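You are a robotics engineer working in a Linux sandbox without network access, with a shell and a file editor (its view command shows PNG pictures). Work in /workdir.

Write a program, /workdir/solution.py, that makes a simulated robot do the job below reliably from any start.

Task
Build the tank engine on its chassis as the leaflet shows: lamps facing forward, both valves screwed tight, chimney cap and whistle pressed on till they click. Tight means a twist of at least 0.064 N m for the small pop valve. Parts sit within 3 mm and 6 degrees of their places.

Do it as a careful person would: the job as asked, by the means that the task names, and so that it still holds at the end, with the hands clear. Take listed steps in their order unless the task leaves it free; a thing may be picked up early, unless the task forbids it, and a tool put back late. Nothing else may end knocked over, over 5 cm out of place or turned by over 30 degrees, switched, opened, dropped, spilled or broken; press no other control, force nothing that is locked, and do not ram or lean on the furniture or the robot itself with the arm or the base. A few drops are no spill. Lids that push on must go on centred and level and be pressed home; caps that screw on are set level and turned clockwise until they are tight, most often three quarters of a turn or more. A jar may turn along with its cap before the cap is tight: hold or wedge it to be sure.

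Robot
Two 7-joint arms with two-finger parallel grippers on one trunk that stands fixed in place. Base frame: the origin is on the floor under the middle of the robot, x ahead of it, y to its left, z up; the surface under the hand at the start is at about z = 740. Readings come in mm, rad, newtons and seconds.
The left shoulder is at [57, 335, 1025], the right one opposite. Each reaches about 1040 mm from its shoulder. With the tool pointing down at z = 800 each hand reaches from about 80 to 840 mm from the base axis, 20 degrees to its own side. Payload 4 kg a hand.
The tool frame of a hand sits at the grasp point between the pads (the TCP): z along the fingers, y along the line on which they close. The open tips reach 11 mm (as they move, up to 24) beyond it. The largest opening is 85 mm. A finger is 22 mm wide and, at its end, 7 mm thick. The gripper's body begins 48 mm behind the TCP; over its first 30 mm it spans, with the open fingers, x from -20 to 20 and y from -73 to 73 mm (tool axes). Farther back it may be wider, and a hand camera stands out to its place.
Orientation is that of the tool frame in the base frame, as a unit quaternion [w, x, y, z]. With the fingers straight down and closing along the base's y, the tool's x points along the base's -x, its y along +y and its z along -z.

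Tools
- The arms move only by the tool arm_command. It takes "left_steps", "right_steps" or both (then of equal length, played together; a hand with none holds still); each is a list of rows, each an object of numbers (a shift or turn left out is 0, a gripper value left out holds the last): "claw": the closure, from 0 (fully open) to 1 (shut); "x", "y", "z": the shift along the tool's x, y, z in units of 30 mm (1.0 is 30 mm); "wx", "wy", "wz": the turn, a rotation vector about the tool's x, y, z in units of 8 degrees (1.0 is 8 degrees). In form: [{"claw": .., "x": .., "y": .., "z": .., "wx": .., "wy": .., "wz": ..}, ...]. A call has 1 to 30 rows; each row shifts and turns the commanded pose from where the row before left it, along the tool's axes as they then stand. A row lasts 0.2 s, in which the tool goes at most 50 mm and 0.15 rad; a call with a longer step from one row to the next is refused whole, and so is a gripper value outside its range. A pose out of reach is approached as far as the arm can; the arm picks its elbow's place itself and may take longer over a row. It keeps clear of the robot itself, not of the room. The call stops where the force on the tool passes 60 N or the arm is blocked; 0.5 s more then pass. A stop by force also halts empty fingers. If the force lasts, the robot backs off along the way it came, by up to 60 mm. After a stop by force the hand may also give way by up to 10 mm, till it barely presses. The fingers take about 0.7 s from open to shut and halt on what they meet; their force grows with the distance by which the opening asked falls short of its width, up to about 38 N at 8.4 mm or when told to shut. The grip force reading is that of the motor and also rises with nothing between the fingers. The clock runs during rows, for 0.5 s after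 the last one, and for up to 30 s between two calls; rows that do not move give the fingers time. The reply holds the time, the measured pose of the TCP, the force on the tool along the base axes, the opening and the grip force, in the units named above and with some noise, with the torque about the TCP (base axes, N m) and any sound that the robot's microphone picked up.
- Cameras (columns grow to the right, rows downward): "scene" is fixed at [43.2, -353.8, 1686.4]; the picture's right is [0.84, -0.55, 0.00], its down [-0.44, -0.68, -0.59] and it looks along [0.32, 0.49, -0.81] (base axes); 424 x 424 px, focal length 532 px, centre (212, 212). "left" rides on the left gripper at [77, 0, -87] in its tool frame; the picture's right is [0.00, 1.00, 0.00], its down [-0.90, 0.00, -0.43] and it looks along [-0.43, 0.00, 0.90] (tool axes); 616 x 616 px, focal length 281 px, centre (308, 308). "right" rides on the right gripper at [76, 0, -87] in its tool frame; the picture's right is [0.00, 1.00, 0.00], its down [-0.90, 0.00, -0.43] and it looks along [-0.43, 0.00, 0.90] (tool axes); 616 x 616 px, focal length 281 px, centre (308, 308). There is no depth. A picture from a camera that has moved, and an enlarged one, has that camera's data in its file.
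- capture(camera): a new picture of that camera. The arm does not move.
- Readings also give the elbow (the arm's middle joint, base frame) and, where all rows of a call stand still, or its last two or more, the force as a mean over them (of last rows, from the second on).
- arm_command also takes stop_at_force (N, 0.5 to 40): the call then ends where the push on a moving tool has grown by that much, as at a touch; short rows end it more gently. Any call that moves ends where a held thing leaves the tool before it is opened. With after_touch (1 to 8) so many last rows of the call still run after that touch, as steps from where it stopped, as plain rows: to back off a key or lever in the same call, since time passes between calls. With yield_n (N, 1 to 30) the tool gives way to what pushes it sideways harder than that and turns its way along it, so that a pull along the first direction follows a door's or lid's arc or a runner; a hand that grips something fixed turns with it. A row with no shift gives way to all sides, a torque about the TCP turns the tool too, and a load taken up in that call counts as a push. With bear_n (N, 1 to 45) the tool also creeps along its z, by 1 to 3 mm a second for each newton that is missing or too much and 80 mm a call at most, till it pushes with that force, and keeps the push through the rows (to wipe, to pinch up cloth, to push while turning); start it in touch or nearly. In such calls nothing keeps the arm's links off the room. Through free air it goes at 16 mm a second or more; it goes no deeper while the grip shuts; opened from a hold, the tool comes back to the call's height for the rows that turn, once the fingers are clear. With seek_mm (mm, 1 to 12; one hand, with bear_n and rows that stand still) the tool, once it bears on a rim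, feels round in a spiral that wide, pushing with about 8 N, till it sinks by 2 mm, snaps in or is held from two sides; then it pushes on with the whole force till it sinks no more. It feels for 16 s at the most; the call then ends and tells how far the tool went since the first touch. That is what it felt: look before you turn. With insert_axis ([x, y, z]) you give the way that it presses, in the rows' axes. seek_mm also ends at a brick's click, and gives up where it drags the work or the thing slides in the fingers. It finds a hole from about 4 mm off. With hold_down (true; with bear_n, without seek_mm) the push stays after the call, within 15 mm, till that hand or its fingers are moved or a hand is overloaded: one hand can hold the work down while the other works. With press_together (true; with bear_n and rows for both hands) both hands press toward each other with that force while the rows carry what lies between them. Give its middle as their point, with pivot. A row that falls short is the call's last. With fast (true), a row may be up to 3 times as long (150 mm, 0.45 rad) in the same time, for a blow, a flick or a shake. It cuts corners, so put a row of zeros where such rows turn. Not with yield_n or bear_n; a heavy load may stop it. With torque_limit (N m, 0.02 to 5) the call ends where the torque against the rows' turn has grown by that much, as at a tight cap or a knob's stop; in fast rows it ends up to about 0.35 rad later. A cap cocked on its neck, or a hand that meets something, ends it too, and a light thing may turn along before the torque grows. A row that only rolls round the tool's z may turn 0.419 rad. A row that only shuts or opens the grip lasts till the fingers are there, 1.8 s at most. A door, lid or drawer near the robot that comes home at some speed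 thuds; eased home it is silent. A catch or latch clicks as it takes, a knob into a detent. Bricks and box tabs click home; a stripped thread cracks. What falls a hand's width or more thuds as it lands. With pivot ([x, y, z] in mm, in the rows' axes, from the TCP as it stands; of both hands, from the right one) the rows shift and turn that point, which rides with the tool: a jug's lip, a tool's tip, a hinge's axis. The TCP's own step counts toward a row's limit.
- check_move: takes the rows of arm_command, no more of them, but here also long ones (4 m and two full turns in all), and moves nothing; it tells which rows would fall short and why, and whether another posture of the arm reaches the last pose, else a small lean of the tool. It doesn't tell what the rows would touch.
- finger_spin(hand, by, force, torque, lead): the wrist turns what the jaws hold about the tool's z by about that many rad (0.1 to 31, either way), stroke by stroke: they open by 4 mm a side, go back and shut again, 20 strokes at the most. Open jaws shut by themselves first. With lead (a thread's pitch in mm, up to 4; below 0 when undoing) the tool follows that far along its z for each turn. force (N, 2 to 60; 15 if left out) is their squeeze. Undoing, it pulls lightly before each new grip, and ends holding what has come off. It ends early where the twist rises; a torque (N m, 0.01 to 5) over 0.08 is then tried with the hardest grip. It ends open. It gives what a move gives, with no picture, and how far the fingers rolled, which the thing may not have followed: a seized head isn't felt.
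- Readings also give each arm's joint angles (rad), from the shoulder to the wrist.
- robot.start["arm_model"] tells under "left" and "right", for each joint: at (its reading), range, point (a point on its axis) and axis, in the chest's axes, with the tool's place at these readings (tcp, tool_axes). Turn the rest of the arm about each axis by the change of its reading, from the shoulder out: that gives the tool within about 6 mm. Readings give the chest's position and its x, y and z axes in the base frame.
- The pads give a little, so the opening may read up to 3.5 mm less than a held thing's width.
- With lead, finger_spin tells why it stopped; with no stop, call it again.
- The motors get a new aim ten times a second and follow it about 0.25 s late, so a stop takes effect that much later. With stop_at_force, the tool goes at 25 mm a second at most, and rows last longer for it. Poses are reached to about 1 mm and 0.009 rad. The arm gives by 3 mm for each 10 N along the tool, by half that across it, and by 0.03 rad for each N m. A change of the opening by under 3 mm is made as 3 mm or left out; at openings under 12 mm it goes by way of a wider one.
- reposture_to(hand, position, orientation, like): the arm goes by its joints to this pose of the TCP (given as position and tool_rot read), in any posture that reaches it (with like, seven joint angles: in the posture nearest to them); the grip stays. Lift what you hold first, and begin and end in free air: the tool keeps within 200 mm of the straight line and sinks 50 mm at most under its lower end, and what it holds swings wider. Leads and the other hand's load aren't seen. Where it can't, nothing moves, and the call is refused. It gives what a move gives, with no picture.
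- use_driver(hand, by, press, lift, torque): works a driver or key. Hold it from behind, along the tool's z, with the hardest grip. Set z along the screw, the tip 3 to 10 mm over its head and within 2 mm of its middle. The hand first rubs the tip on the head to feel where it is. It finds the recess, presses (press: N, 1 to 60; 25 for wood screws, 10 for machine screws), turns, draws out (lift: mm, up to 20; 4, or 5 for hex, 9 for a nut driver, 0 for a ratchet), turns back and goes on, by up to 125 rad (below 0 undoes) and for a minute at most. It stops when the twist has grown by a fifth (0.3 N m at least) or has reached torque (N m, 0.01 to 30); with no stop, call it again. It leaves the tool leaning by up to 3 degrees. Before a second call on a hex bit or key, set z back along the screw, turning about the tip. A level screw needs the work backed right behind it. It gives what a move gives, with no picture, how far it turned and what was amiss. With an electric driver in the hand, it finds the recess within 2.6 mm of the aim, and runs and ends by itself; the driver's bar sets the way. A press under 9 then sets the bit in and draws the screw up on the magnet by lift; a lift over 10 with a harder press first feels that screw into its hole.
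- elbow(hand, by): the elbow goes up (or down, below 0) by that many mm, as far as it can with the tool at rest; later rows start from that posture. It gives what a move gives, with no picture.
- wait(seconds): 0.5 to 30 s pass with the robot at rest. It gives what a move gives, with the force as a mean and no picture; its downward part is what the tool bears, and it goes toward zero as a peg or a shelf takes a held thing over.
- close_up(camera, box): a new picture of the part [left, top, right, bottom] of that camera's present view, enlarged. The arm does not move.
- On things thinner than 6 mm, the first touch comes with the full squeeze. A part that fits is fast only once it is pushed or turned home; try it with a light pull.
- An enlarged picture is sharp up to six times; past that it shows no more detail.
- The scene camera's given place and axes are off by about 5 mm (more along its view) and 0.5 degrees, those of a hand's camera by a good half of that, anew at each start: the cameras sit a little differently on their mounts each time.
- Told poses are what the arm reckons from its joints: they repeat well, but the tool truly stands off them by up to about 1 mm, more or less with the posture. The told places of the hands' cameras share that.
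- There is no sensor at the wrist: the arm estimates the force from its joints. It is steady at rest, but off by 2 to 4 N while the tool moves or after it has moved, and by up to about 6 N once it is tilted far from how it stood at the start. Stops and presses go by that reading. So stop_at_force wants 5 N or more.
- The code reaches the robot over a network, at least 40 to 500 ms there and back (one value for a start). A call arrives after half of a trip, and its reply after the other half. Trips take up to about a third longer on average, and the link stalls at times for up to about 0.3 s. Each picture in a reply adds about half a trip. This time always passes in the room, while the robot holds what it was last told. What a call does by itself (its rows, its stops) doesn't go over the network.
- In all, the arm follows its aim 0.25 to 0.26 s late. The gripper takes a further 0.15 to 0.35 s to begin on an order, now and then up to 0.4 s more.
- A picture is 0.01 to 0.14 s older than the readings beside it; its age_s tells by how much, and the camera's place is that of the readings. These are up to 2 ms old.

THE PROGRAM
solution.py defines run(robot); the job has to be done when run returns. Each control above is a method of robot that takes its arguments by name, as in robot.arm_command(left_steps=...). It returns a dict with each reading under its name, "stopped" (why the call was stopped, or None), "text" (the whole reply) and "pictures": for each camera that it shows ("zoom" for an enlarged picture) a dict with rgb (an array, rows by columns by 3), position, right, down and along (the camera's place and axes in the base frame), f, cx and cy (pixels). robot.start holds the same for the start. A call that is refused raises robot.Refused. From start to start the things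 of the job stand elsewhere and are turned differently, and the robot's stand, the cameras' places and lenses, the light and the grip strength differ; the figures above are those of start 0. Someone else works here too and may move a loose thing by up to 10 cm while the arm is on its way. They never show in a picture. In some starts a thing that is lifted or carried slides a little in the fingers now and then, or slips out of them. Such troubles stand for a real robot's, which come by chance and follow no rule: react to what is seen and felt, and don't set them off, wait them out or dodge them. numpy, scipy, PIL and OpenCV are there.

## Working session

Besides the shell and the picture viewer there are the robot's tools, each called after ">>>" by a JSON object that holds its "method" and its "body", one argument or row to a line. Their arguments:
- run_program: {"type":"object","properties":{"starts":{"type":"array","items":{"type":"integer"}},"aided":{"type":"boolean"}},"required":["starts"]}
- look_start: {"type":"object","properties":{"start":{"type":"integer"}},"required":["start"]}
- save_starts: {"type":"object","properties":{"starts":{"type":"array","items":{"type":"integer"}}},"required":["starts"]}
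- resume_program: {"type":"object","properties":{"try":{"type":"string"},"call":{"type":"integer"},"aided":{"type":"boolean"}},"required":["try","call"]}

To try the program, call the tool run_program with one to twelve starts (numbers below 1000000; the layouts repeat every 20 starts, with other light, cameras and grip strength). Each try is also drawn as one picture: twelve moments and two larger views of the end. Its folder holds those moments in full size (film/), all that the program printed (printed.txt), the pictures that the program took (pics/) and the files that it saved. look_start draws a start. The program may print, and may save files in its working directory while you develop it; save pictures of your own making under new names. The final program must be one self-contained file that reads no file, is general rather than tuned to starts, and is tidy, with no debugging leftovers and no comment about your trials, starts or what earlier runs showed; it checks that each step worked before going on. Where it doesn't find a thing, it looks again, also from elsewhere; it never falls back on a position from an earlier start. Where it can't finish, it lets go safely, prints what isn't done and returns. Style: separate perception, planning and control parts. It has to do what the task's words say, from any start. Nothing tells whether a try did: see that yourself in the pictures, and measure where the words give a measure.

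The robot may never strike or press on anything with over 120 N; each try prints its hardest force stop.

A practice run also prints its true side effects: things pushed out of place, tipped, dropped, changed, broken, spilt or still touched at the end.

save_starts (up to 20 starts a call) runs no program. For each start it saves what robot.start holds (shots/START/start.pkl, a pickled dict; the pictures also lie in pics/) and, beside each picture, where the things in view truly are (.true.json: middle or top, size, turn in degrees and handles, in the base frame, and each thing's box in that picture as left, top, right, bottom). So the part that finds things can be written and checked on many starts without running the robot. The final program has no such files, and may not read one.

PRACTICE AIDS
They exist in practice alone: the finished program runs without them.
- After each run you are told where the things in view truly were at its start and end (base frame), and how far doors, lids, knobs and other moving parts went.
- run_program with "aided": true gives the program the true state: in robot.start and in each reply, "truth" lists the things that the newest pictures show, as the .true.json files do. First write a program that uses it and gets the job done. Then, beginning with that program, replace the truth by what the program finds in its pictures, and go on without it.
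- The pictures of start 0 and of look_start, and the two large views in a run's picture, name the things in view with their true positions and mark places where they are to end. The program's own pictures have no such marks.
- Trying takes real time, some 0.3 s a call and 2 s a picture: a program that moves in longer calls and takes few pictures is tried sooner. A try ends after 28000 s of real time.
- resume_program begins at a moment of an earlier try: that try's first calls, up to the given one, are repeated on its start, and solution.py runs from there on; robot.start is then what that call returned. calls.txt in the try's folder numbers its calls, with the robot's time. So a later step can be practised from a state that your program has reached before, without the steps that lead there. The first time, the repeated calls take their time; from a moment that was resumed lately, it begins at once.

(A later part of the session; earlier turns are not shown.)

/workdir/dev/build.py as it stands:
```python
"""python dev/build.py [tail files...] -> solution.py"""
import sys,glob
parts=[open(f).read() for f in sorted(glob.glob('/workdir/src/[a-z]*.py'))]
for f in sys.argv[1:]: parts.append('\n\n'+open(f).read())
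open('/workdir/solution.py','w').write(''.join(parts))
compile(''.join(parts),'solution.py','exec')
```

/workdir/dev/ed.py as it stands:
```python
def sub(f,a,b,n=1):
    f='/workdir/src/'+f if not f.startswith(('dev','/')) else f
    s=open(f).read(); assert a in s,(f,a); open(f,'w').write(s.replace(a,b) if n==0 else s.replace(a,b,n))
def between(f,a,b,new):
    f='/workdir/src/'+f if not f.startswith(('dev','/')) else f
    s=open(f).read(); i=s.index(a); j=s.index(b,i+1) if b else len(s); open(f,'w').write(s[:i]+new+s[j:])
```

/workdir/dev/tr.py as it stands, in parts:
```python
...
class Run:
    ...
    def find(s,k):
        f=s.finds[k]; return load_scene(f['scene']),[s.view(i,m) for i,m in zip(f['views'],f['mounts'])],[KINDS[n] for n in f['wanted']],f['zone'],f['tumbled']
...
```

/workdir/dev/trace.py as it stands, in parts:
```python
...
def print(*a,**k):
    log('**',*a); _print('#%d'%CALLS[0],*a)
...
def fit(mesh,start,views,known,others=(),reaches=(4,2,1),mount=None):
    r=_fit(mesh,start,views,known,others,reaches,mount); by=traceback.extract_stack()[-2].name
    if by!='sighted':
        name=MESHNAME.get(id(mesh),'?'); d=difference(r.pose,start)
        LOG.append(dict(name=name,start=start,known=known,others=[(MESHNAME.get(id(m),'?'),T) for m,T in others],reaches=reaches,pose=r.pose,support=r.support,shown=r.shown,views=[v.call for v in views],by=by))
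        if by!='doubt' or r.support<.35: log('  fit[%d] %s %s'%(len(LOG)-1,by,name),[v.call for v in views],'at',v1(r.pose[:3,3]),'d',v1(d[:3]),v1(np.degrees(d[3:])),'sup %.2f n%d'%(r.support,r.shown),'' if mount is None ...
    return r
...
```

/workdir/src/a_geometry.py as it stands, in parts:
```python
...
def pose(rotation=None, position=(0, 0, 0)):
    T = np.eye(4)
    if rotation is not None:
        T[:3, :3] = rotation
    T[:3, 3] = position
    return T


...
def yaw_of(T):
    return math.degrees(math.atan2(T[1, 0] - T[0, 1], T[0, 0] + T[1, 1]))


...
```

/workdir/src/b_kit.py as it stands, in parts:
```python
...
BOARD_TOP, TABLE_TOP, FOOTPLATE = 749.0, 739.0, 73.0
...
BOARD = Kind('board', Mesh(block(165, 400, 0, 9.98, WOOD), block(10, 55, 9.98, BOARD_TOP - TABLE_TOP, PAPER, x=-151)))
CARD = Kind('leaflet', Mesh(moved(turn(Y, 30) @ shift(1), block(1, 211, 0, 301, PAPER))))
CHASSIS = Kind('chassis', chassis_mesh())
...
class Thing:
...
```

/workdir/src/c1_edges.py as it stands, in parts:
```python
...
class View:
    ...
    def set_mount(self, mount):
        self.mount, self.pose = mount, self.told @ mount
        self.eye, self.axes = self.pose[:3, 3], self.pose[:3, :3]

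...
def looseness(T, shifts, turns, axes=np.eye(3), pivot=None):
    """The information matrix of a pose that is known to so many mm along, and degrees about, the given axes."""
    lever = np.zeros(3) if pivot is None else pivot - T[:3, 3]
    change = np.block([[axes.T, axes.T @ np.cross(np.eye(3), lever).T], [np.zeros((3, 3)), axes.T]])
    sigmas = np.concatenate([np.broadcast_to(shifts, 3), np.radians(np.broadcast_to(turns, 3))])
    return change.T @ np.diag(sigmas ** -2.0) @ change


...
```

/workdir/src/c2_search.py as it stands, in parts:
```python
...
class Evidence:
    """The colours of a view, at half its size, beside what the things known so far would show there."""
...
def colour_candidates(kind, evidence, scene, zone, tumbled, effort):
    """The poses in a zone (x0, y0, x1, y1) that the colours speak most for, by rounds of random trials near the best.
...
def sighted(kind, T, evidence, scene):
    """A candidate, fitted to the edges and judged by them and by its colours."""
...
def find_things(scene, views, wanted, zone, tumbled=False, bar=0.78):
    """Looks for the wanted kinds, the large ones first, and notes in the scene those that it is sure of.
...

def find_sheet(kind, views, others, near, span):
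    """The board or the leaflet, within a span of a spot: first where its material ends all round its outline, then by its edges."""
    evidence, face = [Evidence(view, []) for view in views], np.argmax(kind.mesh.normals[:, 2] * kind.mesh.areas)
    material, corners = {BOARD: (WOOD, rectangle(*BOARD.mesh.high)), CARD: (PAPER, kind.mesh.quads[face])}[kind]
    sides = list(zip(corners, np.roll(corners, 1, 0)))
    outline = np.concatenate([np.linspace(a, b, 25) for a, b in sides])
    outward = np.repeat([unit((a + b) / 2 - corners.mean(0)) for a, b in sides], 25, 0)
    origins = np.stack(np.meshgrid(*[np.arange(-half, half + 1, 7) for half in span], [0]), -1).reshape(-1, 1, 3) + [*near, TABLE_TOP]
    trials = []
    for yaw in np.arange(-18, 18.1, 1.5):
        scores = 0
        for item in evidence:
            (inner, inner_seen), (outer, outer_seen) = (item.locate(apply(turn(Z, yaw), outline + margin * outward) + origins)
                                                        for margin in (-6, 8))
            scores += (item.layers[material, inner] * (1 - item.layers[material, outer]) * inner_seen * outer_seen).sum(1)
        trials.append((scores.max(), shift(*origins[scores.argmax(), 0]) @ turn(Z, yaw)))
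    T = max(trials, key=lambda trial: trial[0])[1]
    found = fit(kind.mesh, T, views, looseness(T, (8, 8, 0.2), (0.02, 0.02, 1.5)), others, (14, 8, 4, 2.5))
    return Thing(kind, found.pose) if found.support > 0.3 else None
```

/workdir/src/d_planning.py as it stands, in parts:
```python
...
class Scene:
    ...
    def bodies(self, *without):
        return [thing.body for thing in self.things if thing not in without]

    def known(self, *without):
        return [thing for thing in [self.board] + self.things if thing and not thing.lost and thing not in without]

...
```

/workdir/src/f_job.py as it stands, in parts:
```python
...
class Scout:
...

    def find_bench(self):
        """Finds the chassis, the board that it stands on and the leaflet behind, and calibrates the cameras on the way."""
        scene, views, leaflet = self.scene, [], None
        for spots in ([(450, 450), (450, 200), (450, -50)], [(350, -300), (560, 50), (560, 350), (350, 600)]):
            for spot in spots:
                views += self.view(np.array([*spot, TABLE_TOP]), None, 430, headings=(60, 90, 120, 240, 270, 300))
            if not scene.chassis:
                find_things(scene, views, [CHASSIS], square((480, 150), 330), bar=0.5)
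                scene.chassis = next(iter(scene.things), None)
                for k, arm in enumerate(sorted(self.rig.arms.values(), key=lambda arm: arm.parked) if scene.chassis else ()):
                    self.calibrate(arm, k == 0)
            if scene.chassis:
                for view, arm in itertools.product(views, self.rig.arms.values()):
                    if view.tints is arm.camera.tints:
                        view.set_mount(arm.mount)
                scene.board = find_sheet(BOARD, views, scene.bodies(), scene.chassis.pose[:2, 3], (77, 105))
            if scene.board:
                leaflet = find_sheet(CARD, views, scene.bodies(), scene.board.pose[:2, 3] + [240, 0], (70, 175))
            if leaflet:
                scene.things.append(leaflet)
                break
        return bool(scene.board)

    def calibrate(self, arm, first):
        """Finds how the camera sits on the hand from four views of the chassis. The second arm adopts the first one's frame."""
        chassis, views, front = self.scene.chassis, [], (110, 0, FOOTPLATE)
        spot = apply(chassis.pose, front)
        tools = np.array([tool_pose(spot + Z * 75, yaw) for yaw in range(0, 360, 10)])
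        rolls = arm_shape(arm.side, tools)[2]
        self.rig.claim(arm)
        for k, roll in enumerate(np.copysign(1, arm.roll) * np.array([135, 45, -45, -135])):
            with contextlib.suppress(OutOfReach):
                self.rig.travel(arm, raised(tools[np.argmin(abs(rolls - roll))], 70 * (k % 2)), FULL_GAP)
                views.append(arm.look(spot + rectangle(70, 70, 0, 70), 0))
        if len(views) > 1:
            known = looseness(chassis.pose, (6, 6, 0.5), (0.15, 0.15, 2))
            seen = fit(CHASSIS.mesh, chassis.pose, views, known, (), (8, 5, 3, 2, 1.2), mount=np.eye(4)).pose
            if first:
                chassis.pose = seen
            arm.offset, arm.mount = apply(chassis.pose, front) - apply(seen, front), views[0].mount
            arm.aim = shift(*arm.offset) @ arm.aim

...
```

>>> {"method": "run_program", "body": {
  "starts": [0]
}}

```text
start 0: the program ran to its end; ended at 61 s after 29 calls; force stops 0; side effects: none; picture: runs/013_start0/film.png
truly, at the start (base frame, mm): engine chassis middle [382.0, 237.0, 789.0], turned -92.0 degrees; side tank middle [318.0, 500.0, 772.0], turned -90.0 degrees; filler lid middle [281.0, 507.0, 755.0], turned 27.0 degrees; small sandbox middle [451.0, -75.0, 759.0], turned -178.0 degrees; engine headlamp middle [283.0, -10.0, 758.0], turned -73.0 degrees; side tank middle [378.0, 500.0, 772.0], turned -90.0 degrees; filler lid middle [261.0, 438.0, 755.0], turned -39.0 degrees; small sandbox middle [427.0, -2.0, 759.0], turned 169.0 degrees; engine headlamp middle [277.0, 148.0, 758.0], turned -118.0 degrees; smokebox middle [269.0, 65.0, 792.0], turned 84.0 degrees; engine boiler middle [505.0, 206.0, 795.0], turned -90.0 degrees; chimney middle [320.0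, -12.0, 767.0], turned -54.0 degrees; brass dome cover middle [540.0, -31.0, 763.0], turned 34.0 degrees; coal bunker middle [520.0, 525.0, 774.0], turned 0.0 degrees; coal load middle [442.0, 512.0, 758.0], turned 0.0 degrees; engine cab middle [521.0, 378.0, 793.0], turned 0.0 degrees
truly, at the end (base frame, mm): engine chassis middle [382.0, 237.0, 789.0], turned -92.0 degrees; side tank middle [318.0, 500.0, 772.0], turned -90.0 degrees; filler lid middle [281.0, 507.0, 755.0], turned 27.0 degrees; small sandbox middle [451.0, -75.0, 759.0], turned -178.0 degrees; engine headlamp middle [283.0, -10.0, 758.0], turned -73.0 degrees; side tank middle [378.0, 500.0, 772.0], turned -90.0 degrees; filler lid middle [261.0, 438.0, 755.0], turned -39.0 degrees; small sandbox middle [427.0, -2.0, 759.0], turned 169.0 degrees; engine headlamp middle [277.0, 148.0, 758.0], turned -118.0 degrees; smokebox middle [269.0, 65.0, 792.0], turned 84.0 degrees; engine boiler middle [505.0, 206.0, 795.0], turned -90.0 degrees; chimney middle [320.0, -12.0, 767.0], turned -54.0 degrees; brass dome cover middle [540.0, -31.0, 763.0], turned 34.0 degrees; coal bunker middle [520.0, 525.0, 774.0], turned 0.0 degrees; coal load middle [442.0, 512.0, 758.0], turned 0.0 degrees; engine cab middle [521.0, 378.0, 793.0], turned 0.0 degrees
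#11 find[0] views 0-2 of 1 NOT ['chassis'] leads [('chassis', '[160 -83 789]', 0.47), ('chassis', '[151 225 789]', 0.41)] 6s
#27 find[1] views 0-6 of 1 NOT ['chassis'] leads [('chassis', '[145 -40 789]', 0.46), ('chassis', '[385 289 789]', 0.4)] 9s
#29 Not done: left side tank, right side tank, boiler, smokebox, rear valve, front valve, left filler lid, right filler lid, dome cover, chimney, chimney cap, bunker, coal, cab, roof, whistle, left lamp, right lamp, left sandbox, right sandbox
```

```bash
cd /workdir; python - <<'EOF'
exec(open('/workdir/dev/ed.py').read())
sub('c2_search.py','np.arange(-half, half + 1, 7)','np.arange(-half, half + 1, 11)')
sub('c2_search.py','np.arange(-18, 18.1, 1.5)','np.arange(-20, 21, 2)')
sub('c2_search.py','for margin in (-6, 8))','for margin in (-8, 11))')
sub('c2_search.py','''    found = fit(kind.mesh, T, views, looseness(T, (8, 8, 0.2), (0.02, 0.02, 1.5)), others, (14, 8, 4, 2.5))
    return Thing(kind, found.pose) if found.support > 0.3 else None
''','''    found = fit_sheet(kind, T, views, others)
    return Thing(kind, found.pose) if found.support > 0.3 else None
''')
sub('c2_search.py','def find_sheet(','''def fit_sheet(kind, T, views, others):
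    return fit(kind.mesh, T, views, looseness(T, (8, 8, 0.2), (0.02, 0.02, 1.5)), others, (18, 11, 7, 4))


def find_sheet(''')
between('f_job.py','    def find_bench','    def calibrate','''    def find_bench(self):
        """Finds the board, the chassis on it and the leaflet behind, and calibrates the cameras."""
        scene, views, leaflet = self.scene, [], None
        for spots in ([(450, 450), (450, 200), (450, -50)], [(350, -300), (560, 50), (560, 350), (350, 600)]):
            for spot in spots:
                views += self.view(np.array([*spot, TABLE_TOP]), None, 430, headings=(60, 90, 120, 240, 270, 300))
            scene.board = find_sheet(BOARD, views, (), (480, 120), (200, 330))
            if scene.board:
                centre = scene.board.pose[:2, 3]
                find_things(scene, views, [] if scene.things else [CHASSIS], np.concatenate([centre - (100, 220), centre + (100, 220)]), bar=0.55)
                leaflet = find_sheet(CARD, views, scene.bodies(), centre + (240, 0), (77, 220))
                if leaflet and scene.things:
                    break
        if not scene.things:
            return False
        scene.chassis = scene.things[0]
        scene.things += [leaflet] if leaflet else []
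        for k, arm in enumerate(sorted(self.rig.arms.values(), key=lambda arm: arm.parked)):
            self.calibrate(arm, k == 0)
            for view in views:
                if view.tints is arm.camera.tints:
                    view.set_mount(arm.mount)
        scene.board.pose = fit_sheet(BOARD, scene.board.pose, views, scene.bodies()).pose
        return True

''')
EOF
cat > /tmp/a.py <<'EOF'
exec(open('/workdir/dev/tr.py').read())
r=Run('013'); s,views,w,zone,_=r.find(0); t0=time.time()
s.board=b=find_sheet(BOARD,views,(),(480,120),(200,330)); print(b.pose[:3,3],yaw_of(b.pose),time.time()-t0,fit_sheet(BOARD,b.pose,views,()).support); c=b.pose[:2,3]
ev=[Evidence(v,s.known()) for v in views]; zone=np.concatenate([c - (100, 220), c + (100, 220)])
for U in colour_candidates(CHASSIS,ev,s,zone,False,1): print(U[:3,3],yaw_of(U),sighted(CHASSIS,U,ev,s))
print(find_things(s,views,[CHASSIS],zone,bar=.55),s.things,yaw_of(s.things[0].pose),time.time()-t0)
b=find_sheet(CARD,views,s.bodies(),c+[240,0],(77,220)); print(b.pose[:3,3],yaw_of(b.pose),time.time()-t0,fit_sheet(CARD,b.pose,views,()).support)
EOF
python /tmp/a.py; python dev/build.py dev/trace.py
```

```text
[400.56 195.79 738.55] -0.27542222959568086 3.496786117553711 0.5921973087304467
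[383.04 231.15 749.76] -91.33959103987284 Sighting(thing=chassis[383. 234. 788.], support=0.5470466168075182, gain=0.7632025600600201, merit=0.9286478968375282)
[383.68 232.37 754.4 ] 85.05201229170791 Sighting(thing=chassis[383. 233. 789.], support=0.34222651676241944, gain=0.4140775720557374, merit=0.5492653027902882)
[326.82  19.04 757.47] 63.16128419607845 Sighting(thing=chassis[330.  21. 803.], support=0.08353920988314313, gain=0.23877982620299945, merit=0.20292912298464286)
[387.99 367.87 749.  ] 89.99379136995036 Sighting(thing=chassis[388. 371. 789.], support=0.2219109805454843, gain=0.14962891130693617, merit=0.2967254361989524)
[] [chassis[383. 234. 788.]] -92.38069597945191 6.59332799911499
[620.25 204.79 739.5 ] -5.293184973621887 7.545504570007324 0.5873604877851847
```

```bash
cd /workdir; sed -i 's/(100, 220)\]), bar=0.55)/(100, 220)]), bar=0.65)/' src/f_job.py; python dev/build.py dev/trace.py
```

```text
(no output)
```

>>> {"method": "run_program", "body": {
  "starts": [0]
}}

```text
start 0: the program ran to its end; ended at 1354 s after 749 calls; force stops 0; side effects: none; picture: runs/014_start0/film.png
truly, at the start (base frame, mm): engine chassis middle [382.0, 237.0, 789.0], turned -92.0 degrees; side tank middle [318.0, 500.0, 772.0], turned -90.0 degrees; filler lid middle [281.0, 507.0, 755.0], turned 27.0 degrees; small sandbox middle [451.0, -75.0, 759.0], turned -178.0 degrees; engine headlamp middle [283.0, -10.0, 758.0], turned -73.0 degrees; side tank middle [378.0, 500.0, 772.0], turned -90.0 degrees; filler lid middle [261.0, 438.0, 755.0], turned -39.0 degrees; small sandbox middle [427.0, -2.0, 759.0], turned 169.0 degrees; engine headlamp middle [277.0, 148.0, 758.0], turned -118.0 degrees; smokebox middle [269.0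, 65.0, 792.0], turned 84.0 degrees; engine boiler middle [505.0, 206.0, 795.0], turned -90.0 degrees; chimney middle [320.0, -12.0, 767.0], turned -54.0 degrees; brass dome cover middle [540.0, -31.0, 763.0], turned 34.0 degrees; coal bunker middle [520.0, 525.0, 774.0], turned 0.0 degrees; coal load middle [442.0, 512.0, 758.0], turned 0.0 degrees; engine cab middle [521.0, 378.0, 793.0], turned 0.0 degrees
truly, at the end (base frame, mm): engine chassis middle [382.0, 237.0, 789.0], turned -92.0 degrees; side tank middle [340.0, 239.0, 845.0], turned -92.0 degrees; filler lid middle [422.0, 193.0, 868.0], turned -13.0 degrees; small sandbox middle [451.0, -75.0, 759.0], turned -178.0 degrees; engine headlamp middle [283.0, -10.0, 758.0], turned -73.0 degrees; side tank middle [424.0, 236.0, 845.0], turned -92.0 degrees; filler lid middle [313.0, 343.0, 759.0], turned -133.0 degrees; small sandbox middle [427.0, -2.0, 759.0], turned 169.0 degrees; engine headlamp middle [277.0, 148.0, 758.0], turned -118.0 degrees; smokebox middle [378.0, 112.0, 865.0], turned -92.0 degrees; engine boiler middle [381.0, 217.0, 868.0], turned -92.0 degrees; chimney middle [320.0, -12.0, 767.0], turned -54.0 degrees; brass dome cover middle [540.0, -31.0, 763.0], turned 34.0 degrees; coal bunker middle [520.0, 525.0, 774.0], turned 0.0 degrees; coal load middle [442.0, 512.0, 758.0], turned 0.0 degrees; engine cab middle [521.0, 378.0, 793.0], turned 0.0 degrees
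 0.8]
#151 smokebox: the smokebox slipped out of the fingers
#194   PUT smokebox [ 0.5  0.5 55.3]
#204   PUT smokebox [-0.   0.1 -0.3]
#224   PUT rear valve [ 0.1 -0.5  7.5]
#259   PUT front valve [0.2 0.9 3.1]
#278   PUT left filler lid [0.6 0.4 1.1]
#293 right filler lid: the filler lid slipped out of the fingers
#305 find[3] views 66-68 of 2 NOT ['lamp'] leads [('lamp', '[278 151 761]', 0.7)] 20s
#330   PUT right filler lid [-0.5  0.1 10.3]
#340   PUT right filler lid [-0.4 -0.5  8.6]
#347   PUT right filler lid [0.2 0.1 9.5]
#350 right filler lid: the filler lid has shifted in the fingers
#374   PUT right filler lid [0.2 0.4 9.4]
#381   PUT right filler lid [-0.4 -0.8 10. ]
#387   PUT right filler lid [-0.   0.4  9.9]
#393   PUT right filler lid [-0.1 -0.1 10.4]
#393 right filler lid: the right filler lid does not go into its place
#431   PUT right filler lid [-0.2  0.4  8.2]
#437   PUT right filler lid [-0.6 -0.   7. ]
#444   PUT right filler lid [-0.5  0.5  7. ]
#451   PUT right filler lid [-0.4  0.6  6.6]
#451 right filler lid: the right filler lid does not go into its place
#491   PUT right filler lid [ 0.1 -0.   9.4]
#497   PUT right filler lid [-0.3 -0.1  9.7]
#503   PUT right filler lid [-0.1 -0.3 10.1]
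#509   PUT right filler lid [-0.2 -0.2 10.1]
#509 right filler lid: the right filler lid does not go into its place
#546   PUT right filler lid [-0.1 -0.   9.2]
#552   PUT right filler lid [-0.2 -0.2 10.2]
#560   PUT right filler lid [-0.3 -0.5 10.2]
#570   PUT right filler lid [ 0.3  0.4 10. ]
#570 right filler lid: the right filler lid does not go into its place
#613   PUT right filler lid [0.1 0.7 9.7]
#621   PUT right filler lid [-0.  -0.  10.2]
#629   PUT right filler lid [ 0.1 -0.3 10.5]
#635   PUT right filler lid [-0.6 -0.7 10.6]
#635 right filler lid: the right filler lid does not go into its place
#676   PUT right filler lid [-0.2  0.3  9.4]
#683   PUT right filler lid [-0.2  0.2 10.1]
#691   PUT right filler lid [ 0.1 -0.2  9.8]
#697   PUT right filler lid [-0.2 -0.1 10.4]
#697 right filler lid: the right filler lid does not go into its place
#722 right filler lid: the filler lid lies otherwise than it seemed
#732 right filler lid: the filler lid has moved
#746 right filler lid: the right arm cannot take the planned grip
#747 right filler lid: the right arm cannot take the planned grip
#749 Not done: right filler lid, dome cover, chimney, chimney cap, bunker, coal, cab, roof, whistle, left lamp, right lamp, left sandbox, right sandbox
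```

```bash
cd /workdir; cat > dev/t.sh <<'EOF'
#!/bin/bash
# t.sh run fromcall tocall [grep-v pattern]
d=$(ls -d /workdir/runs/$1* | head -1)
awk -v a=$2 -v b=$3 '{ if (match($0,/^   #[0-9]+/)) c=substr($0,5,RLENGTH-4)+0; if (c>=a && c<=b) print }' $d/trace.txt | grep -v "${4:-zzzz}" | sed 's/ arm_ / /; s/ stop=8.0/ s/; s/  */ /g; s/-0\.0\b/0/g; s/\b0\.0\b/0/g' | cut -c1-190
EOF
chmod +x dev/t.sh; dev/t.sh 014 76 332 " n1 \|^  read"
```

```text
 #79 l n12 t150 [378.9 500.2 846.7] F [-0 -0 1] q[-0.3 0.5 0.4 1.9 -0.5 1.0 -0.5] g 34.0 0.1 
 fit[6] confirm side tank [23] at [378.9 499.9 748.4] d [0 -0.1 -0.2] [0.1 0 0] sup 0.67 n582 
 #82 l n12 s t156 [378.9 500.8 801.3] F [1 -1 1] q g 34.0 0.1 
 fit[7] confirm side tank [24] at [378.8 499.8 748.6] d [0 -0.1 -0.1] [0 0 0] sup 0.66 n573 
 #86 l n15 t163 [425.3 235.7 912.6] F [0 -1 -2] q[0.3 0.3 0.3 2.0 -0.5 0.9 -1.2] g 26.0 35.4 
 fit[8] gauge side tank [25] at [425.4 234.5 858.5] d [0 0.2 -1.4] [0.5 0.2 0.1] sup 0.66 n539 
 fit[9] line_up chassis [25] at [383.2 236.3 748.4] d [0.4 0.5 -0.1] [0 0 0] sup 0.69 n220 
 #89 l n7 s t167 [424.3 236.1 885.2] F [0 -0 -0] q g 26.0 35.7 
 #92 l n8 s t172 [425.2 236.4 875.0] F [0 -0 1] q g 26.0 35.2 row 8: TOUCH 
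** PUT left side tank [ 0.1 0.1 -0.6]
 #94 l n3 t175 [424.7 236.8 920.4] F [2 0 -0] q g 34.5 0.1 
 fit[10] verify side tank [26] at [424.8 235.2 821.3] d [-0.1 0.8 -0.2] [0 0.3 -0.5] sup 0.69 n595 
== [1] right side tank call 95
 plan side tank left cost 11 w 26.0 take[3 p4.0 yaw -90 lean 15] leave[6 p4.0 yaw -92 lean 15] tip [4.9 0 33.0] to [341 238 845] 0.1s
 #99 l n8 t179 [318.3 501.0 848.2] F [-0 -1 1] q[-0.4 0.5 0.5 2.1 -0.5 0.9 -0.4] g 34.5 0.1 
 fit[11] confirm side tank [27] at [318.8 500.0 748.2] d [0 -0.1 -0.3] [0.1 0 0] sup 0.76 n582 
 #102 l n12 s t185 [318.9 500.9 803.9] F [-0 -2 1] q g 34.5 0.1 
 fit[12] confirm side tank [28] at [318.9 499.9 748.3] d [0 -0.1 -0.2] [0.1 0 0] sup 0.77 n574 
 #106 l n15 t192 [340.8 237.7 914.4] F [-1 -0 -3] q[0.2 0.2 0.2 2.2 -0.4 0.8 -1.2] g 26.0 34.3 
 fit[13] gauge side tank [29] at [340.7 237.4 858.2] d [0 0.9 -0.6] [0.1 0.4 -0.1] sup 0.68 n559 
 fit[14] line_up chassis [29] at [383.1 236.2 748.5] d [0.3 0.5 0] [0 0 0] sup 0.69 n120 
 #109 l n7 s t196 [341.0 238.1 886.8] F [-0 -2 -1] q g 26.0 34.7 
 #110 l n8 s t198 [340.9 238.0 877.2] F [-1 -0 0] q g 26.0 34.3 row 8: TOUCH 
** PUT right side tank [-0.1 -0.4 -0.5]
 #112 l n3 t202 [341.1 237.8 922.1] F [-1 -0 -1] q g 34.5 0.1 
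 fit[15] verify side tank [30] at [341.7 237.5 821.4] d [0.7 0.1 -0.1] [0.1 -0.5 0.1] sup 0.74 n591 
== [2] boiler call 113
 plan boiler left cost 20 w 54.0 take[16 p2.5 yaw 90 lean 0] leave[2 p4.0 yaw 88 lean 0] tip [1.7 0 39.0] to [382 217 873] 2.7s
 #117 l n27 t212 [506.0 202.5 852.5] F [1 -0 1] q[0.1 0.6 -0.3 1.7 0.2 0.8 1.1] g 59.1 0 
 fit[16] confirm boiler [31] at [505.9 205.1 748.6] d [0.2 0.1 -0.1] [0 -0.1 0] sup 0.52 n390 
 #120 l n12 s t218 [506.0 203.8 808.2] F [0 -1 1] q g 59.6 0 
 fit[17] confirm boiler [32] at [505.9 204.9 748.7] d [0.1 0.1 -0.1] [0.1 -0.1 0] sup 0.50 n276 
 #124 l n13 t225 [382.0 214.6 927.4] F [0 -1 -6] q[0 0.3 -0.4 2.0 0.1 0.9 1.1] g 53.6 33.1 
 fit[18] gauge boiler [33] at [382.4 215.5 867.7] d [0.6 -0.3 -0.1] [-0.2 -0.2 0] sup 0.51 n276 
 fit[19] line_up chassis [33] at [383.1 235.8 748.4] d [0.2 0 -0.1] [0 0 -0.1] sup 0.65 n91 
 #127 l n10 s t230 [381.7 216.3 891.5] F [0 -1 -3] q g 54.1 33.7 
 #130 l n8 s t234 [381.6 215.6 884.4] F [0 0 -3] q g 54.1 33.8 row 6: TOUCH 
** PUT boiler [-0.4 -0.2 3.3]
 #132 l n7 t236 [382.3 215.6 926.9] F [1 1 -5] q[0 0.3 -0.4 2.0 0.1 0.9 1.1] g 54.1 33.4 
 fit[20] gauge boiler [34] at [383.4 216.0 864.8] d [0.5 0.4 -2.4] [0.2 -0.7 -0.1] sup 0.52 n285 
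 fit[21] line_up chassis [34] at [382.7 235.8 748.4] d [-0.1 0 -0.1] [0 0 0] sup 0.61 n104 
 #135 l n9 s t241 [382.8 215.3 893.6] F [1 -2 -5] q g 54.1 33.9 
 #137 l n8 s t244 [381.6 215.6 884.3] F [0 -0 -4] q g 54.1 33.5 row 8: TOUCH 
** PUT boiler [-0.3 0.1 0.8]
 #139 l n3 t248 [381.7 215.6 929.4] F [1 -1 0] q g 62.3 0.1 
 fit[22] verify boiler [35] at [382.0 216.3 821.7] d [-0.2 -0.2 0.2] [0 -0.3 -0.1] sup 0.58 n397 
== [3] smokebox call 140
 plan smokebox left cost 23 w 58.0 take[2 p4.0 yaw 84 lean 15] leave[17 p4.0 yaw -92 lean 15] tip [-0.8 0 36.6] to [378 106 865] 2.8s
 #144 l n9 t255 [268.9 57.3 849.5] F [2 -1 2] q[0.7 0.6 -0.4 1.9 0.4 1.0 0.2] g 66.5 0.1 
 fit[23] confirm smokebox [36] at [269.4 64.2 747.9] d [0 0.5 -0.4] [0.1 0 0] sup 0.64 n327 
 #147 l n12 s t261 [269.4 58.2 803.1] F [1 -1 1] q g 66.5 0 
 fit[24] confirm smokebox [37] at [269.2 64.1 747.9] d [0 0.3 -0.2] [0 0 0] sup 0.60 n367 
 #151 l n30 t266 [269.0 58.8 899.7] F [0 -3 1] q[0.7 0.5 -0.5 1.9 0.4 1.1 0.3] g 48.3 0.1 row 6: the held thing left the tool 
** smokebox: the smokebox slipped out of the fingers
 #153 l n3 t268 [269.1 58.0 950.9] F [0 -1 -0] q g 48.3 0 
 #154 l n6 t271 [290.2 230.4 965.1] F [0 -1 0] q[-0.2 0 -0.1 2.2 -0.4 1.0 2.0] g 85.1 0 
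 #157 l n12 t275 [114.2 116.5 965.2] F [0 -3 1] q[-0.4 -1.1 -0.7 2.3 -0.7 1.4 0.1] g 85.1 0 
 #160 l n15 t280 [351.2 660.2 1079.5] F [2 -0 1] q[-0.7 0.3 0.3 1.4 -0.1 1.5 0.1] g 85.1 0 
 #162 r n13 t284 [306.2 -86.7 965.0] F [-1 -2 -1] q[0.3 0.1 -0.2 2.1 -0.5 0.9 1.6] g 85.1 0 
find[2] views 38-40 of 1 NOT [] leads [] 7s
== [4] smokebox call 163
 plan smokebox right cost 16 w 50.0 take[1 p4.0 yaw -3 lean 0] leave[0 p4.0 yaw -90 lean 0] tip [1.0 0 53.0] to [330 -126 792] 3.4s
 #167 r n11 t300 [266.0 86.2 866.3] F [1 -0 -0] q[0.9 0.6 -0.3 1.7 0.2 0.9 1.7] g 58.4 0 
 fit[30] confirm smokebox [41] at [266.5 82.0 748.6] d [0.1 0 -0.1] [0 0 0] sup 0.65 n351 
 #170 r n12 s t306 [266.4 85.3 822.1] F [0 -1 0] q g 58.4 0.1 
 fit[31] confirm smokebox [42] at [266.4 82.3 748.5] d [0.1 0 -0.2] [0 0 0] sup 0.76 n300 
 #174 r n17 t314 [327.2 -124.9 836.6] F [-1 0 -3] q[0.7 0.4 0 2.2 0 0.6 1.0] g 46.7 25.9 
 fit[32] gauge smokebox [43] at [326.9 -124.9 763.0] d [0.6 1.5 0] [0.1 1.0 -0.4] sup 0.67 n289 
 #177 r n3 s t317 [324.9 -125.6 825.9] F [0 -2 -1] q g 46.7 26.4 
 #178 r n5 s t319 [324.7 -125.7 822.3] F [1 -1 -2] q g 46.7 26.1 row 5: TOUCH 
 #180 r n3 t322 [324.5 -125.1 867.9] F [1 -2 -2] q g 58.4 0.1 
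== [5] smokebox call 180
 plan smokebox right cost 3 w 58.0 take[2 p4.0 yaw -0 lean 0] leave[0 p4.0 yaw -92 lean 0] tip [3.3 0 31.0] to [378 106 865] 0.1s
 #184 r n15 t327 [328.3 -124.5 843.2] F [-0 -2 0] q[0.4 0.4 -0.3 2.1 0.2 0.6 2.2] g 66.5 0.1 
 fit[33] confirm smokebox [44] at [327.6 -125.5 748.3] d [0.2 0 -0.3] [0 0 0] sup 0.62 n343 
 #187 r n12 s t332 [330.7 -123.4 799.0] F [1 -1 2] q g 66.5 0 
 fit[34] confirm smokebox [45] at [327.3 -125.4 748.5] d [0.1 0 -0.1] [0 0 0] sup 0.62 n433 
 #191 r n17 t340 [377.7 108.8 950.9] F [1 -1 -2] q[1.0 0.6 0.1 1.3 -0.1 1.2 0.6] g 57.5 31.5 
 fit[35] gauge smokebox [46] at [378.6 111.7 900.2] d [0.5 1.3 -0.2] [0 -0.1 -0.1] sup 0.53 n340 
 fit[36] line_up chassis [46] at [382.5 235.6 748.4] d [-0.3 -0.1 -0.1] [0 0 0.1] sup 0.79 n138 
 #194 r n18 s t344 [377.8 107.6 927.7] F [1 -1 -1] q g 57.5 31.3 row 9: TOUCH 
** PUT smokebox [ 0.5 0.5 55.3]
 #196 r n6 t347 [376.6 107.2 951.1] F [1 -2 -2] q[1.0 0.6 0.1 1.3 -0.1 1.2 0.6] g 57.5 30.8 
 fit[37] gauge smokebox [47] at [377.6 110.0 900.4] d [0.3 0.3 0] [0.4 -0.1 -0.1] sup 0.54 n340 
 fit[38] line_up chassis [47] at [382.5 235.6 748.5] d [-0.3 -0.2 -0.1] [0 0 0] sup 0.79 n140 
 #199 r n18 s t353 [375.7 106.2 882.0] F [2 -1 -1] q g 57.5 30.8 
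 #204 r n8 s t360 [377.1 107.3 872.2] F [-0 -2 -1] q g 57.5 30.9 row 8: TOUCH 
** PUT smokebox [-0. 0.1 -0.3]
 #206 r n3 t363 [377.3 107.5 917.7] F [1 -0 -3] q g 66.7 0 
 fit[39] verify smokebox [48] at [378.7 111.1 821.2] d [0.4 1.0 -0.6] [0.5 -0.1 0] sup 0.73 n273 
== [6] rear valve call 207
 plan valve left cost 78 w 16.2 take[30 p2.5 yaw 158 lean 0] leave[29 p4.0 yaw -77 lean 90] tip [2.6 -1.5 22.4] to [385 279 912] 6.4s
 #209 r n17 t375 [327.6 -557.3 1080.3] F [1 1 -1] q[0.1 0.1 0.9 1.7 -0.1 1.4 0.8] g 66.7 0 
 #213 l n19 t381 [485.1 -55.9 821.1] F [2 0 1] q[0.6 0.9 -0.2 1.3 0.2 1.0 -0.5] g 21.6 0 
 fit[40] confirm valve [49] at [505.3 -64.2 756.0] d [0 0 0] [0 0 0] sup 0.46 n346 
 #216 l n12 s t386 [485.1 -55.2 776.7] F [-0 -1 2] q g 21.6 0.1 
 fit[41] confirm valve [50] at [505.8 -64.2 756.0] d [0 0 0] [0 0 -0.1] sup 0.45 n350 
 #220 l n24 t395 [380.5 301.2 954.6] F [-0 -1 -2] q[-1.3 1.2 -0.7 2.1 -0.7 1.1 -0.5] g 16.1 34.9 
 fit[42] gauge valve [51] at [385.4 280.1 932.2] d [0.3 -0.9 0.2] [0.6 0.1 0] sup 0.44 n382 
 fit[43] line_up boiler [51] at [382.0 216.5 821.6] d [-0.2 0.1 0] [0 0 -0.3] sup 0.58 n394 
 #223 l n7 s t399 [380.0 300.5 928.0] F [-2 -2 0] q g 16.1 35.0 
 #224 l n9 s t401 [379.9 299.9 925.1] F [-2 -1 2] q g 16.1 35.2 row 5: TOUCH 
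** PUT rear valve [ 0.1 -0.5 7.5]
 #226 l n3 t404 [379.7 300.7 969.6] F [-1 -2 -2] q g 24.4 0 
 fit[44] verify valve [52] at [384.0 278.6 895.8] d [-0.6 -0.5 0.4] [-2.2 0 -2.1] sup 0.20 n538 
== [7] rear valve call 227
== [8] front valve call 227
 plan valve left cost 60 w 33.0 take[30 p2.5 yaw 168 lean 0] leave[0 p4.0 yaw 135 lean 0] tip [7.5 6.0 16.5] to [518 166 756] 5.7s
 #231 l n23 t417 [481.5 26.2 823.9] F [2 -2 1] q[0.4 0.8 -0.4 1.5 0.3 0.9 -0.7] g 38.4 0 
 fit[45] confirm valve [53] at [486.7 8.8 756.1] d [0.1 0 0] [0 0 0.1] sup 0.54 n571 
 #234 l n12 s t423 [481.0 26.3 775.9] F [0 -1 2] q g 38.4 0 
 fit[46] confirm valve [54] at [486.6 8.8 756.3] d [0 0 0] [0 0 -0.1] sup 0.60 n504 
 #238 l n11 t430 [512.0 172.0 790.6] F [0 -1 2] q[0 0.8 -0.5 1.7 0.5 0.8 0] g 29.9 22.2 
 fit[47] gauge valve [55] at [507.6 154.9 771.2] d [1.0 0.6 0.4] [-1.6 -1.4 0.7] sup 0.54 n668 
 #241 l n3 s t433 [510.9 171.3 779.4] F [1 -0 2] q g 29.9 22.9 
 #242 l n5 s t435 [511.3 171.2 776.0] F [1 -1 2] q g 29.9 21.6 row 5: TOUCH 
 #244 l n3 t438 [511.3 171.1 821.5] F [1 -1 2] q g 41.2 0 
== [9] front valve call 244
 plan valve left cost 51 w 16.2 take[11 p4.0 yaw 44 lean 45] leave[18 p4.0 yaw 73 lean 45] tip [-2.6 1.5 12.7] to [383 239 912] 1.8s
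 #248 l n14 t445 [527.5 176.4 821.8] F [-1 0 0] q[-0.4 1.4 -1.2 1.1 0.5 1.5 1.9] g 23.9 0.1 
 fit[48] confirm valve [56] at [506.3 154.7 756.0] d [0 0 0] [0 0 0.1] sup 0.52 n356 
 #251 l n12 s t450 [527.7 175.2 776.3] F [2 1 2] q g 23.9 0 
 fit[49] confirm valve [57] at [506.0 154.8 755.9] d [0 0 0] [0 0 0.1] sup 0.50 n353 
 #255 l n19 t458 [377.8 219.9 964.9] F [3 -0 0] q[0.4 0.6 -0.8 1.9 0.8 1.6 0.4] g 16.1 31.5 
 fit[50] gauge valve [58] at [384.3 239.0 934.8] d [0.5 -0.3 -0.3] [-1.2 0.4 -0.6] sup 0.53 n445 
 fit[51] line_up boiler [58] at [381.3 216.8 821.5] d [-0.9 0.3 -0.1] [0 0 -0.2] sup 0.59 n404 
 #258 l n8 s t462 [375.9 219.9 936.3] F [2 -1 2] q g 16.1 32.5 
 #259 l n9 s t465 [375.7 220.6 928.2] F [1 -1 2] q g 16.1 32.7 row 8: TOUCH 
** PUT front valve [0.2 0.9 3.1]
 #261 l n3 t468 [375.5 220.0 973.6] F [2 -1 0] q g 24.8 0.1 
 fit[52] verify valve [59] at [382.4 239.2 899.2] d [-0.7 0.1 3.7] [0.4 -1.2 -0.5] sup 0.45 n318 
== [10] front valve call 262
== [11] left filler lid call 262
 plan filler lid left cost 31 w 18.0 take[2 p4.0 yaw -142 lean 15] leave[9 p4.0 yaw 178 lean 15] tip [0.5 0.1 6.8] to [423 191 868] 1.4s
 #266 l n21 t476 [287.8 510.3 820.9] F [2 -2 1] q[-0.8 0.5 -0.2 2.1 0.1 0.8 -0.1] g 24.8 0 
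 fit[53] confirm filler lid [60] at [282.5 507.2 748.8] d [0 0 -0.1] [0 -0.1 0] sup 0.72 n450 
 #269 l n11 s t482 [288.1 511.0 778.3] F [2 -2 1] q g 24.8 0 
 fit[54] confirm filler lid [61] at [282.9 507.5 749.1] d [0.1 0.1 0] [0 0 0] sup 0.64 n449 
 #273 l n21 t490 [430.6 189.5 928.5] F [3 -0 1] q[0 0.6 -0.5 1.6 0.2 1.3 -0.5] g 17.7 34.6 
 fit[55] gauge filler lid [62] at [425.3 188.7 899.4] d [1.0 -0.9 0] [-0.9 -4.7 0] sup 0.46 n300 
 fit[56] line_up side tank [62] at [424.3 234.8 821.4] d [-0.6 0.4 -0.1] [0 0 -0.1] sup 0.73 n397 
 #275 l n2 t492 [430.5 190.2 928.9] F [0 -1 1] q g 17.7 35.1 
 #276 l n8 s t494 [430.0 190.7 899.5] F [1 1 2] q g 17.7 35.0 
 #278 l n8 s t498 [431.0 191.7 891.2] F [0 -0 2] q g 17.7 35.7 row 8: TOUCH 
** PUT left filler lid [0.6 0.4 1.1]
 #280 l n3 t501 [430.9 191.9 937.2] F [0 -1 0] q g 26.9 0.1 
 fit[57] verify filler lid [63] at [423.5 191.7 862.7] d [0.1 1.1 1.1] [0.2 -1.2 0] sup 0.70 n450 
== [12] right filler lid call 281
 plan filler lid left cost 46 w 18.0 take[8 p4.0 yaw -155 lean 15] leave[18 p4.0 yaw -2 lean 15] tip [-0.4 -0.2 6.8] to [339 194 868] 2.0s
 #286 l n12 t509 [267.2 440.3 824.1] F [0 -1 0] q[-0.7 0.5 -0.3 2.2 0.2 0.7 -0.2] g 26.9 0 
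 fit[58] confirm filler lid [64] at [262.5 437.7 748.8] d [0 0 -0.1] [0 -0.1 0] sup 0.73 n445 
 #289 l n12 s t515 [268.0 440.8 779.8] F [2 -1 0] q g 26.5 0.1 
 fit[59] confirm filler lid [65] at [262.8 438.2 749.1] d [0.1 0.1 0.1] [0 0 0] sup 0.65 n446 
 #293 l n30 t521 [291.9 349.1 868.4] F [1 -1 0] q[-0.9 0.3 -0.8 2.4 0.2 0.7 0.8] g 7.1 0.1 row 14: the held thing left the tool 
** right filler lid: the filler lid slipped out of the fingers
 #295 l n2 t523 [292.1 349.1 890.7] F [1 -1 0] q g 7.1 0 
 #296 l n6 t526 [195.0 478.5 965.8] F [0 -2 -1] q[-1.9 0 -0.6 2.2 -0.3 1.2 2.4] g 85.1 0.1 
 #299 l n8 t529 [351.3 659.6 1079.8] F [1 -2 0] q[-1.3 0.4 -0.7 1.4 0.3 1.5 1.9] g 85.1 0 
 #301 r n19 t535 [222.9 201.5 965.2] F [2 -2 1] q[1.1 0.4 -0.2 1.7 0.2 0.7 -0.3] g 84.9 0.1 
 #304 r n7 t538 [334.8 192.4 965.6] F [-0 -1 -0] q[0.5 0.7 -0.7 1.4 0.2 0.9 0.7] g 84.9 0 
 fit[62] doubt lamp [66] at [277.9 146.3 749.3] d [0.3 -0.7 0.5] [0.6 0.6 -0.2] sup 0.23 n149 
** find[3] views 66-68 of 2 NOT ['lamp'] leads [('lamp', '[278 151 761]', 0.7)] 20s
 #307 r n18 t564 [164.0 174.8 841.3] F [1 -2 0] q[1.6 0.8 0 1.5 0.4 1.0 -2.0] g 84.9 0 
 #310 r n9 t568 [202.1 65.2 841.7] F [1 -0 -3] q[1.4 0.4 0 2.3 1.0 0.2 -1.4] g 84.9 0 
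 #313 r n16 t574 [376.9 93.5 919.1] F [0 -0 2] q[0.2 1.1 -1.4 1.3 0.7 1.4 1.2] g 84.9 0.1 
find[4] views 69-71 of 1 NOT [] leads [] 6s
== [13] right filler lid call 314
 plan filler lid right cost 41 w 18.0 take[8 p4.0 yaw 16 lean 15] leave[10 p4.0 yaw -2 lean 15] tip [3.2 5.6 5.2] to [339 194 868] 2.6s
 #318 r n3 t585 [376.8 93.6 950.9] F [0 -1 -1] q g 84.9 0.1 
 #319 r n12 t588 [295.6 340.9 834.1] F [-0 -2 0] q[1.0 1.3 -1.1 0.8 1.3 1.4 1.7] g 26.5 0.1 
 fit[65] confirm filler lid [72] at [309.2 341.9 750.0] d [-0.3 -0.1 0.5] [0 -0.1 0] sup 0.71 n415 
 #322 r n15 s t594 [296.2 340.2 777.8] F [1 -3 0] q g 26.5 0.1 
 fit[66] confirm filler lid [73] at [309.0 342.0 750.5] d [-0.7 -0.2 0.7] [0 -0.1 0] sup 0.70 n442 
 #326 r n13 t601 [325.1 196.2 927.1] F [1 -1 0] q[0.7 1.0 -1.2 1.2 1.1 1.5 1.3] g 16.8 26.2 
 fit[67] gauge filler lid [74] at [336.9 194.0 900.4] d [-1.6 0.4 0.5] [-0.1 -0.1 0] sup 0.39 n282 
 fit[68] line_up side tank [74] at [341.9 237.0 821.5] d [0.9 -0.4 0] [0 0 0] sup 0.77 n394 
 #329 r n8 s t606 [328.8 195.5 898.9] F [2 -3 2] q g 16.8 25.9 
 #330 r n8 s t607 [328.3 195.4 898.8] F [0 -2 2] q g 16.8 25.8 row 4: TOUCH 
** PUT right filler lid [-0.5 0.1 10.3]
 #332 r n5 t610 [328.7 194.8 925.2] F [1 -1 0] q g 16.8 26.3 
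 fit[69] gauge filler lid [75] at [339.7 192.8 899.3] d [-0.6 0.3 1.0] [-0.3 0.5 0] sup 0.48 n275 
 fit[70] line_up side tank [75] at [341.5 236.9 821.5] d [0.5 -0.6 0] [0 0 0] sup 0.76 n390 
```

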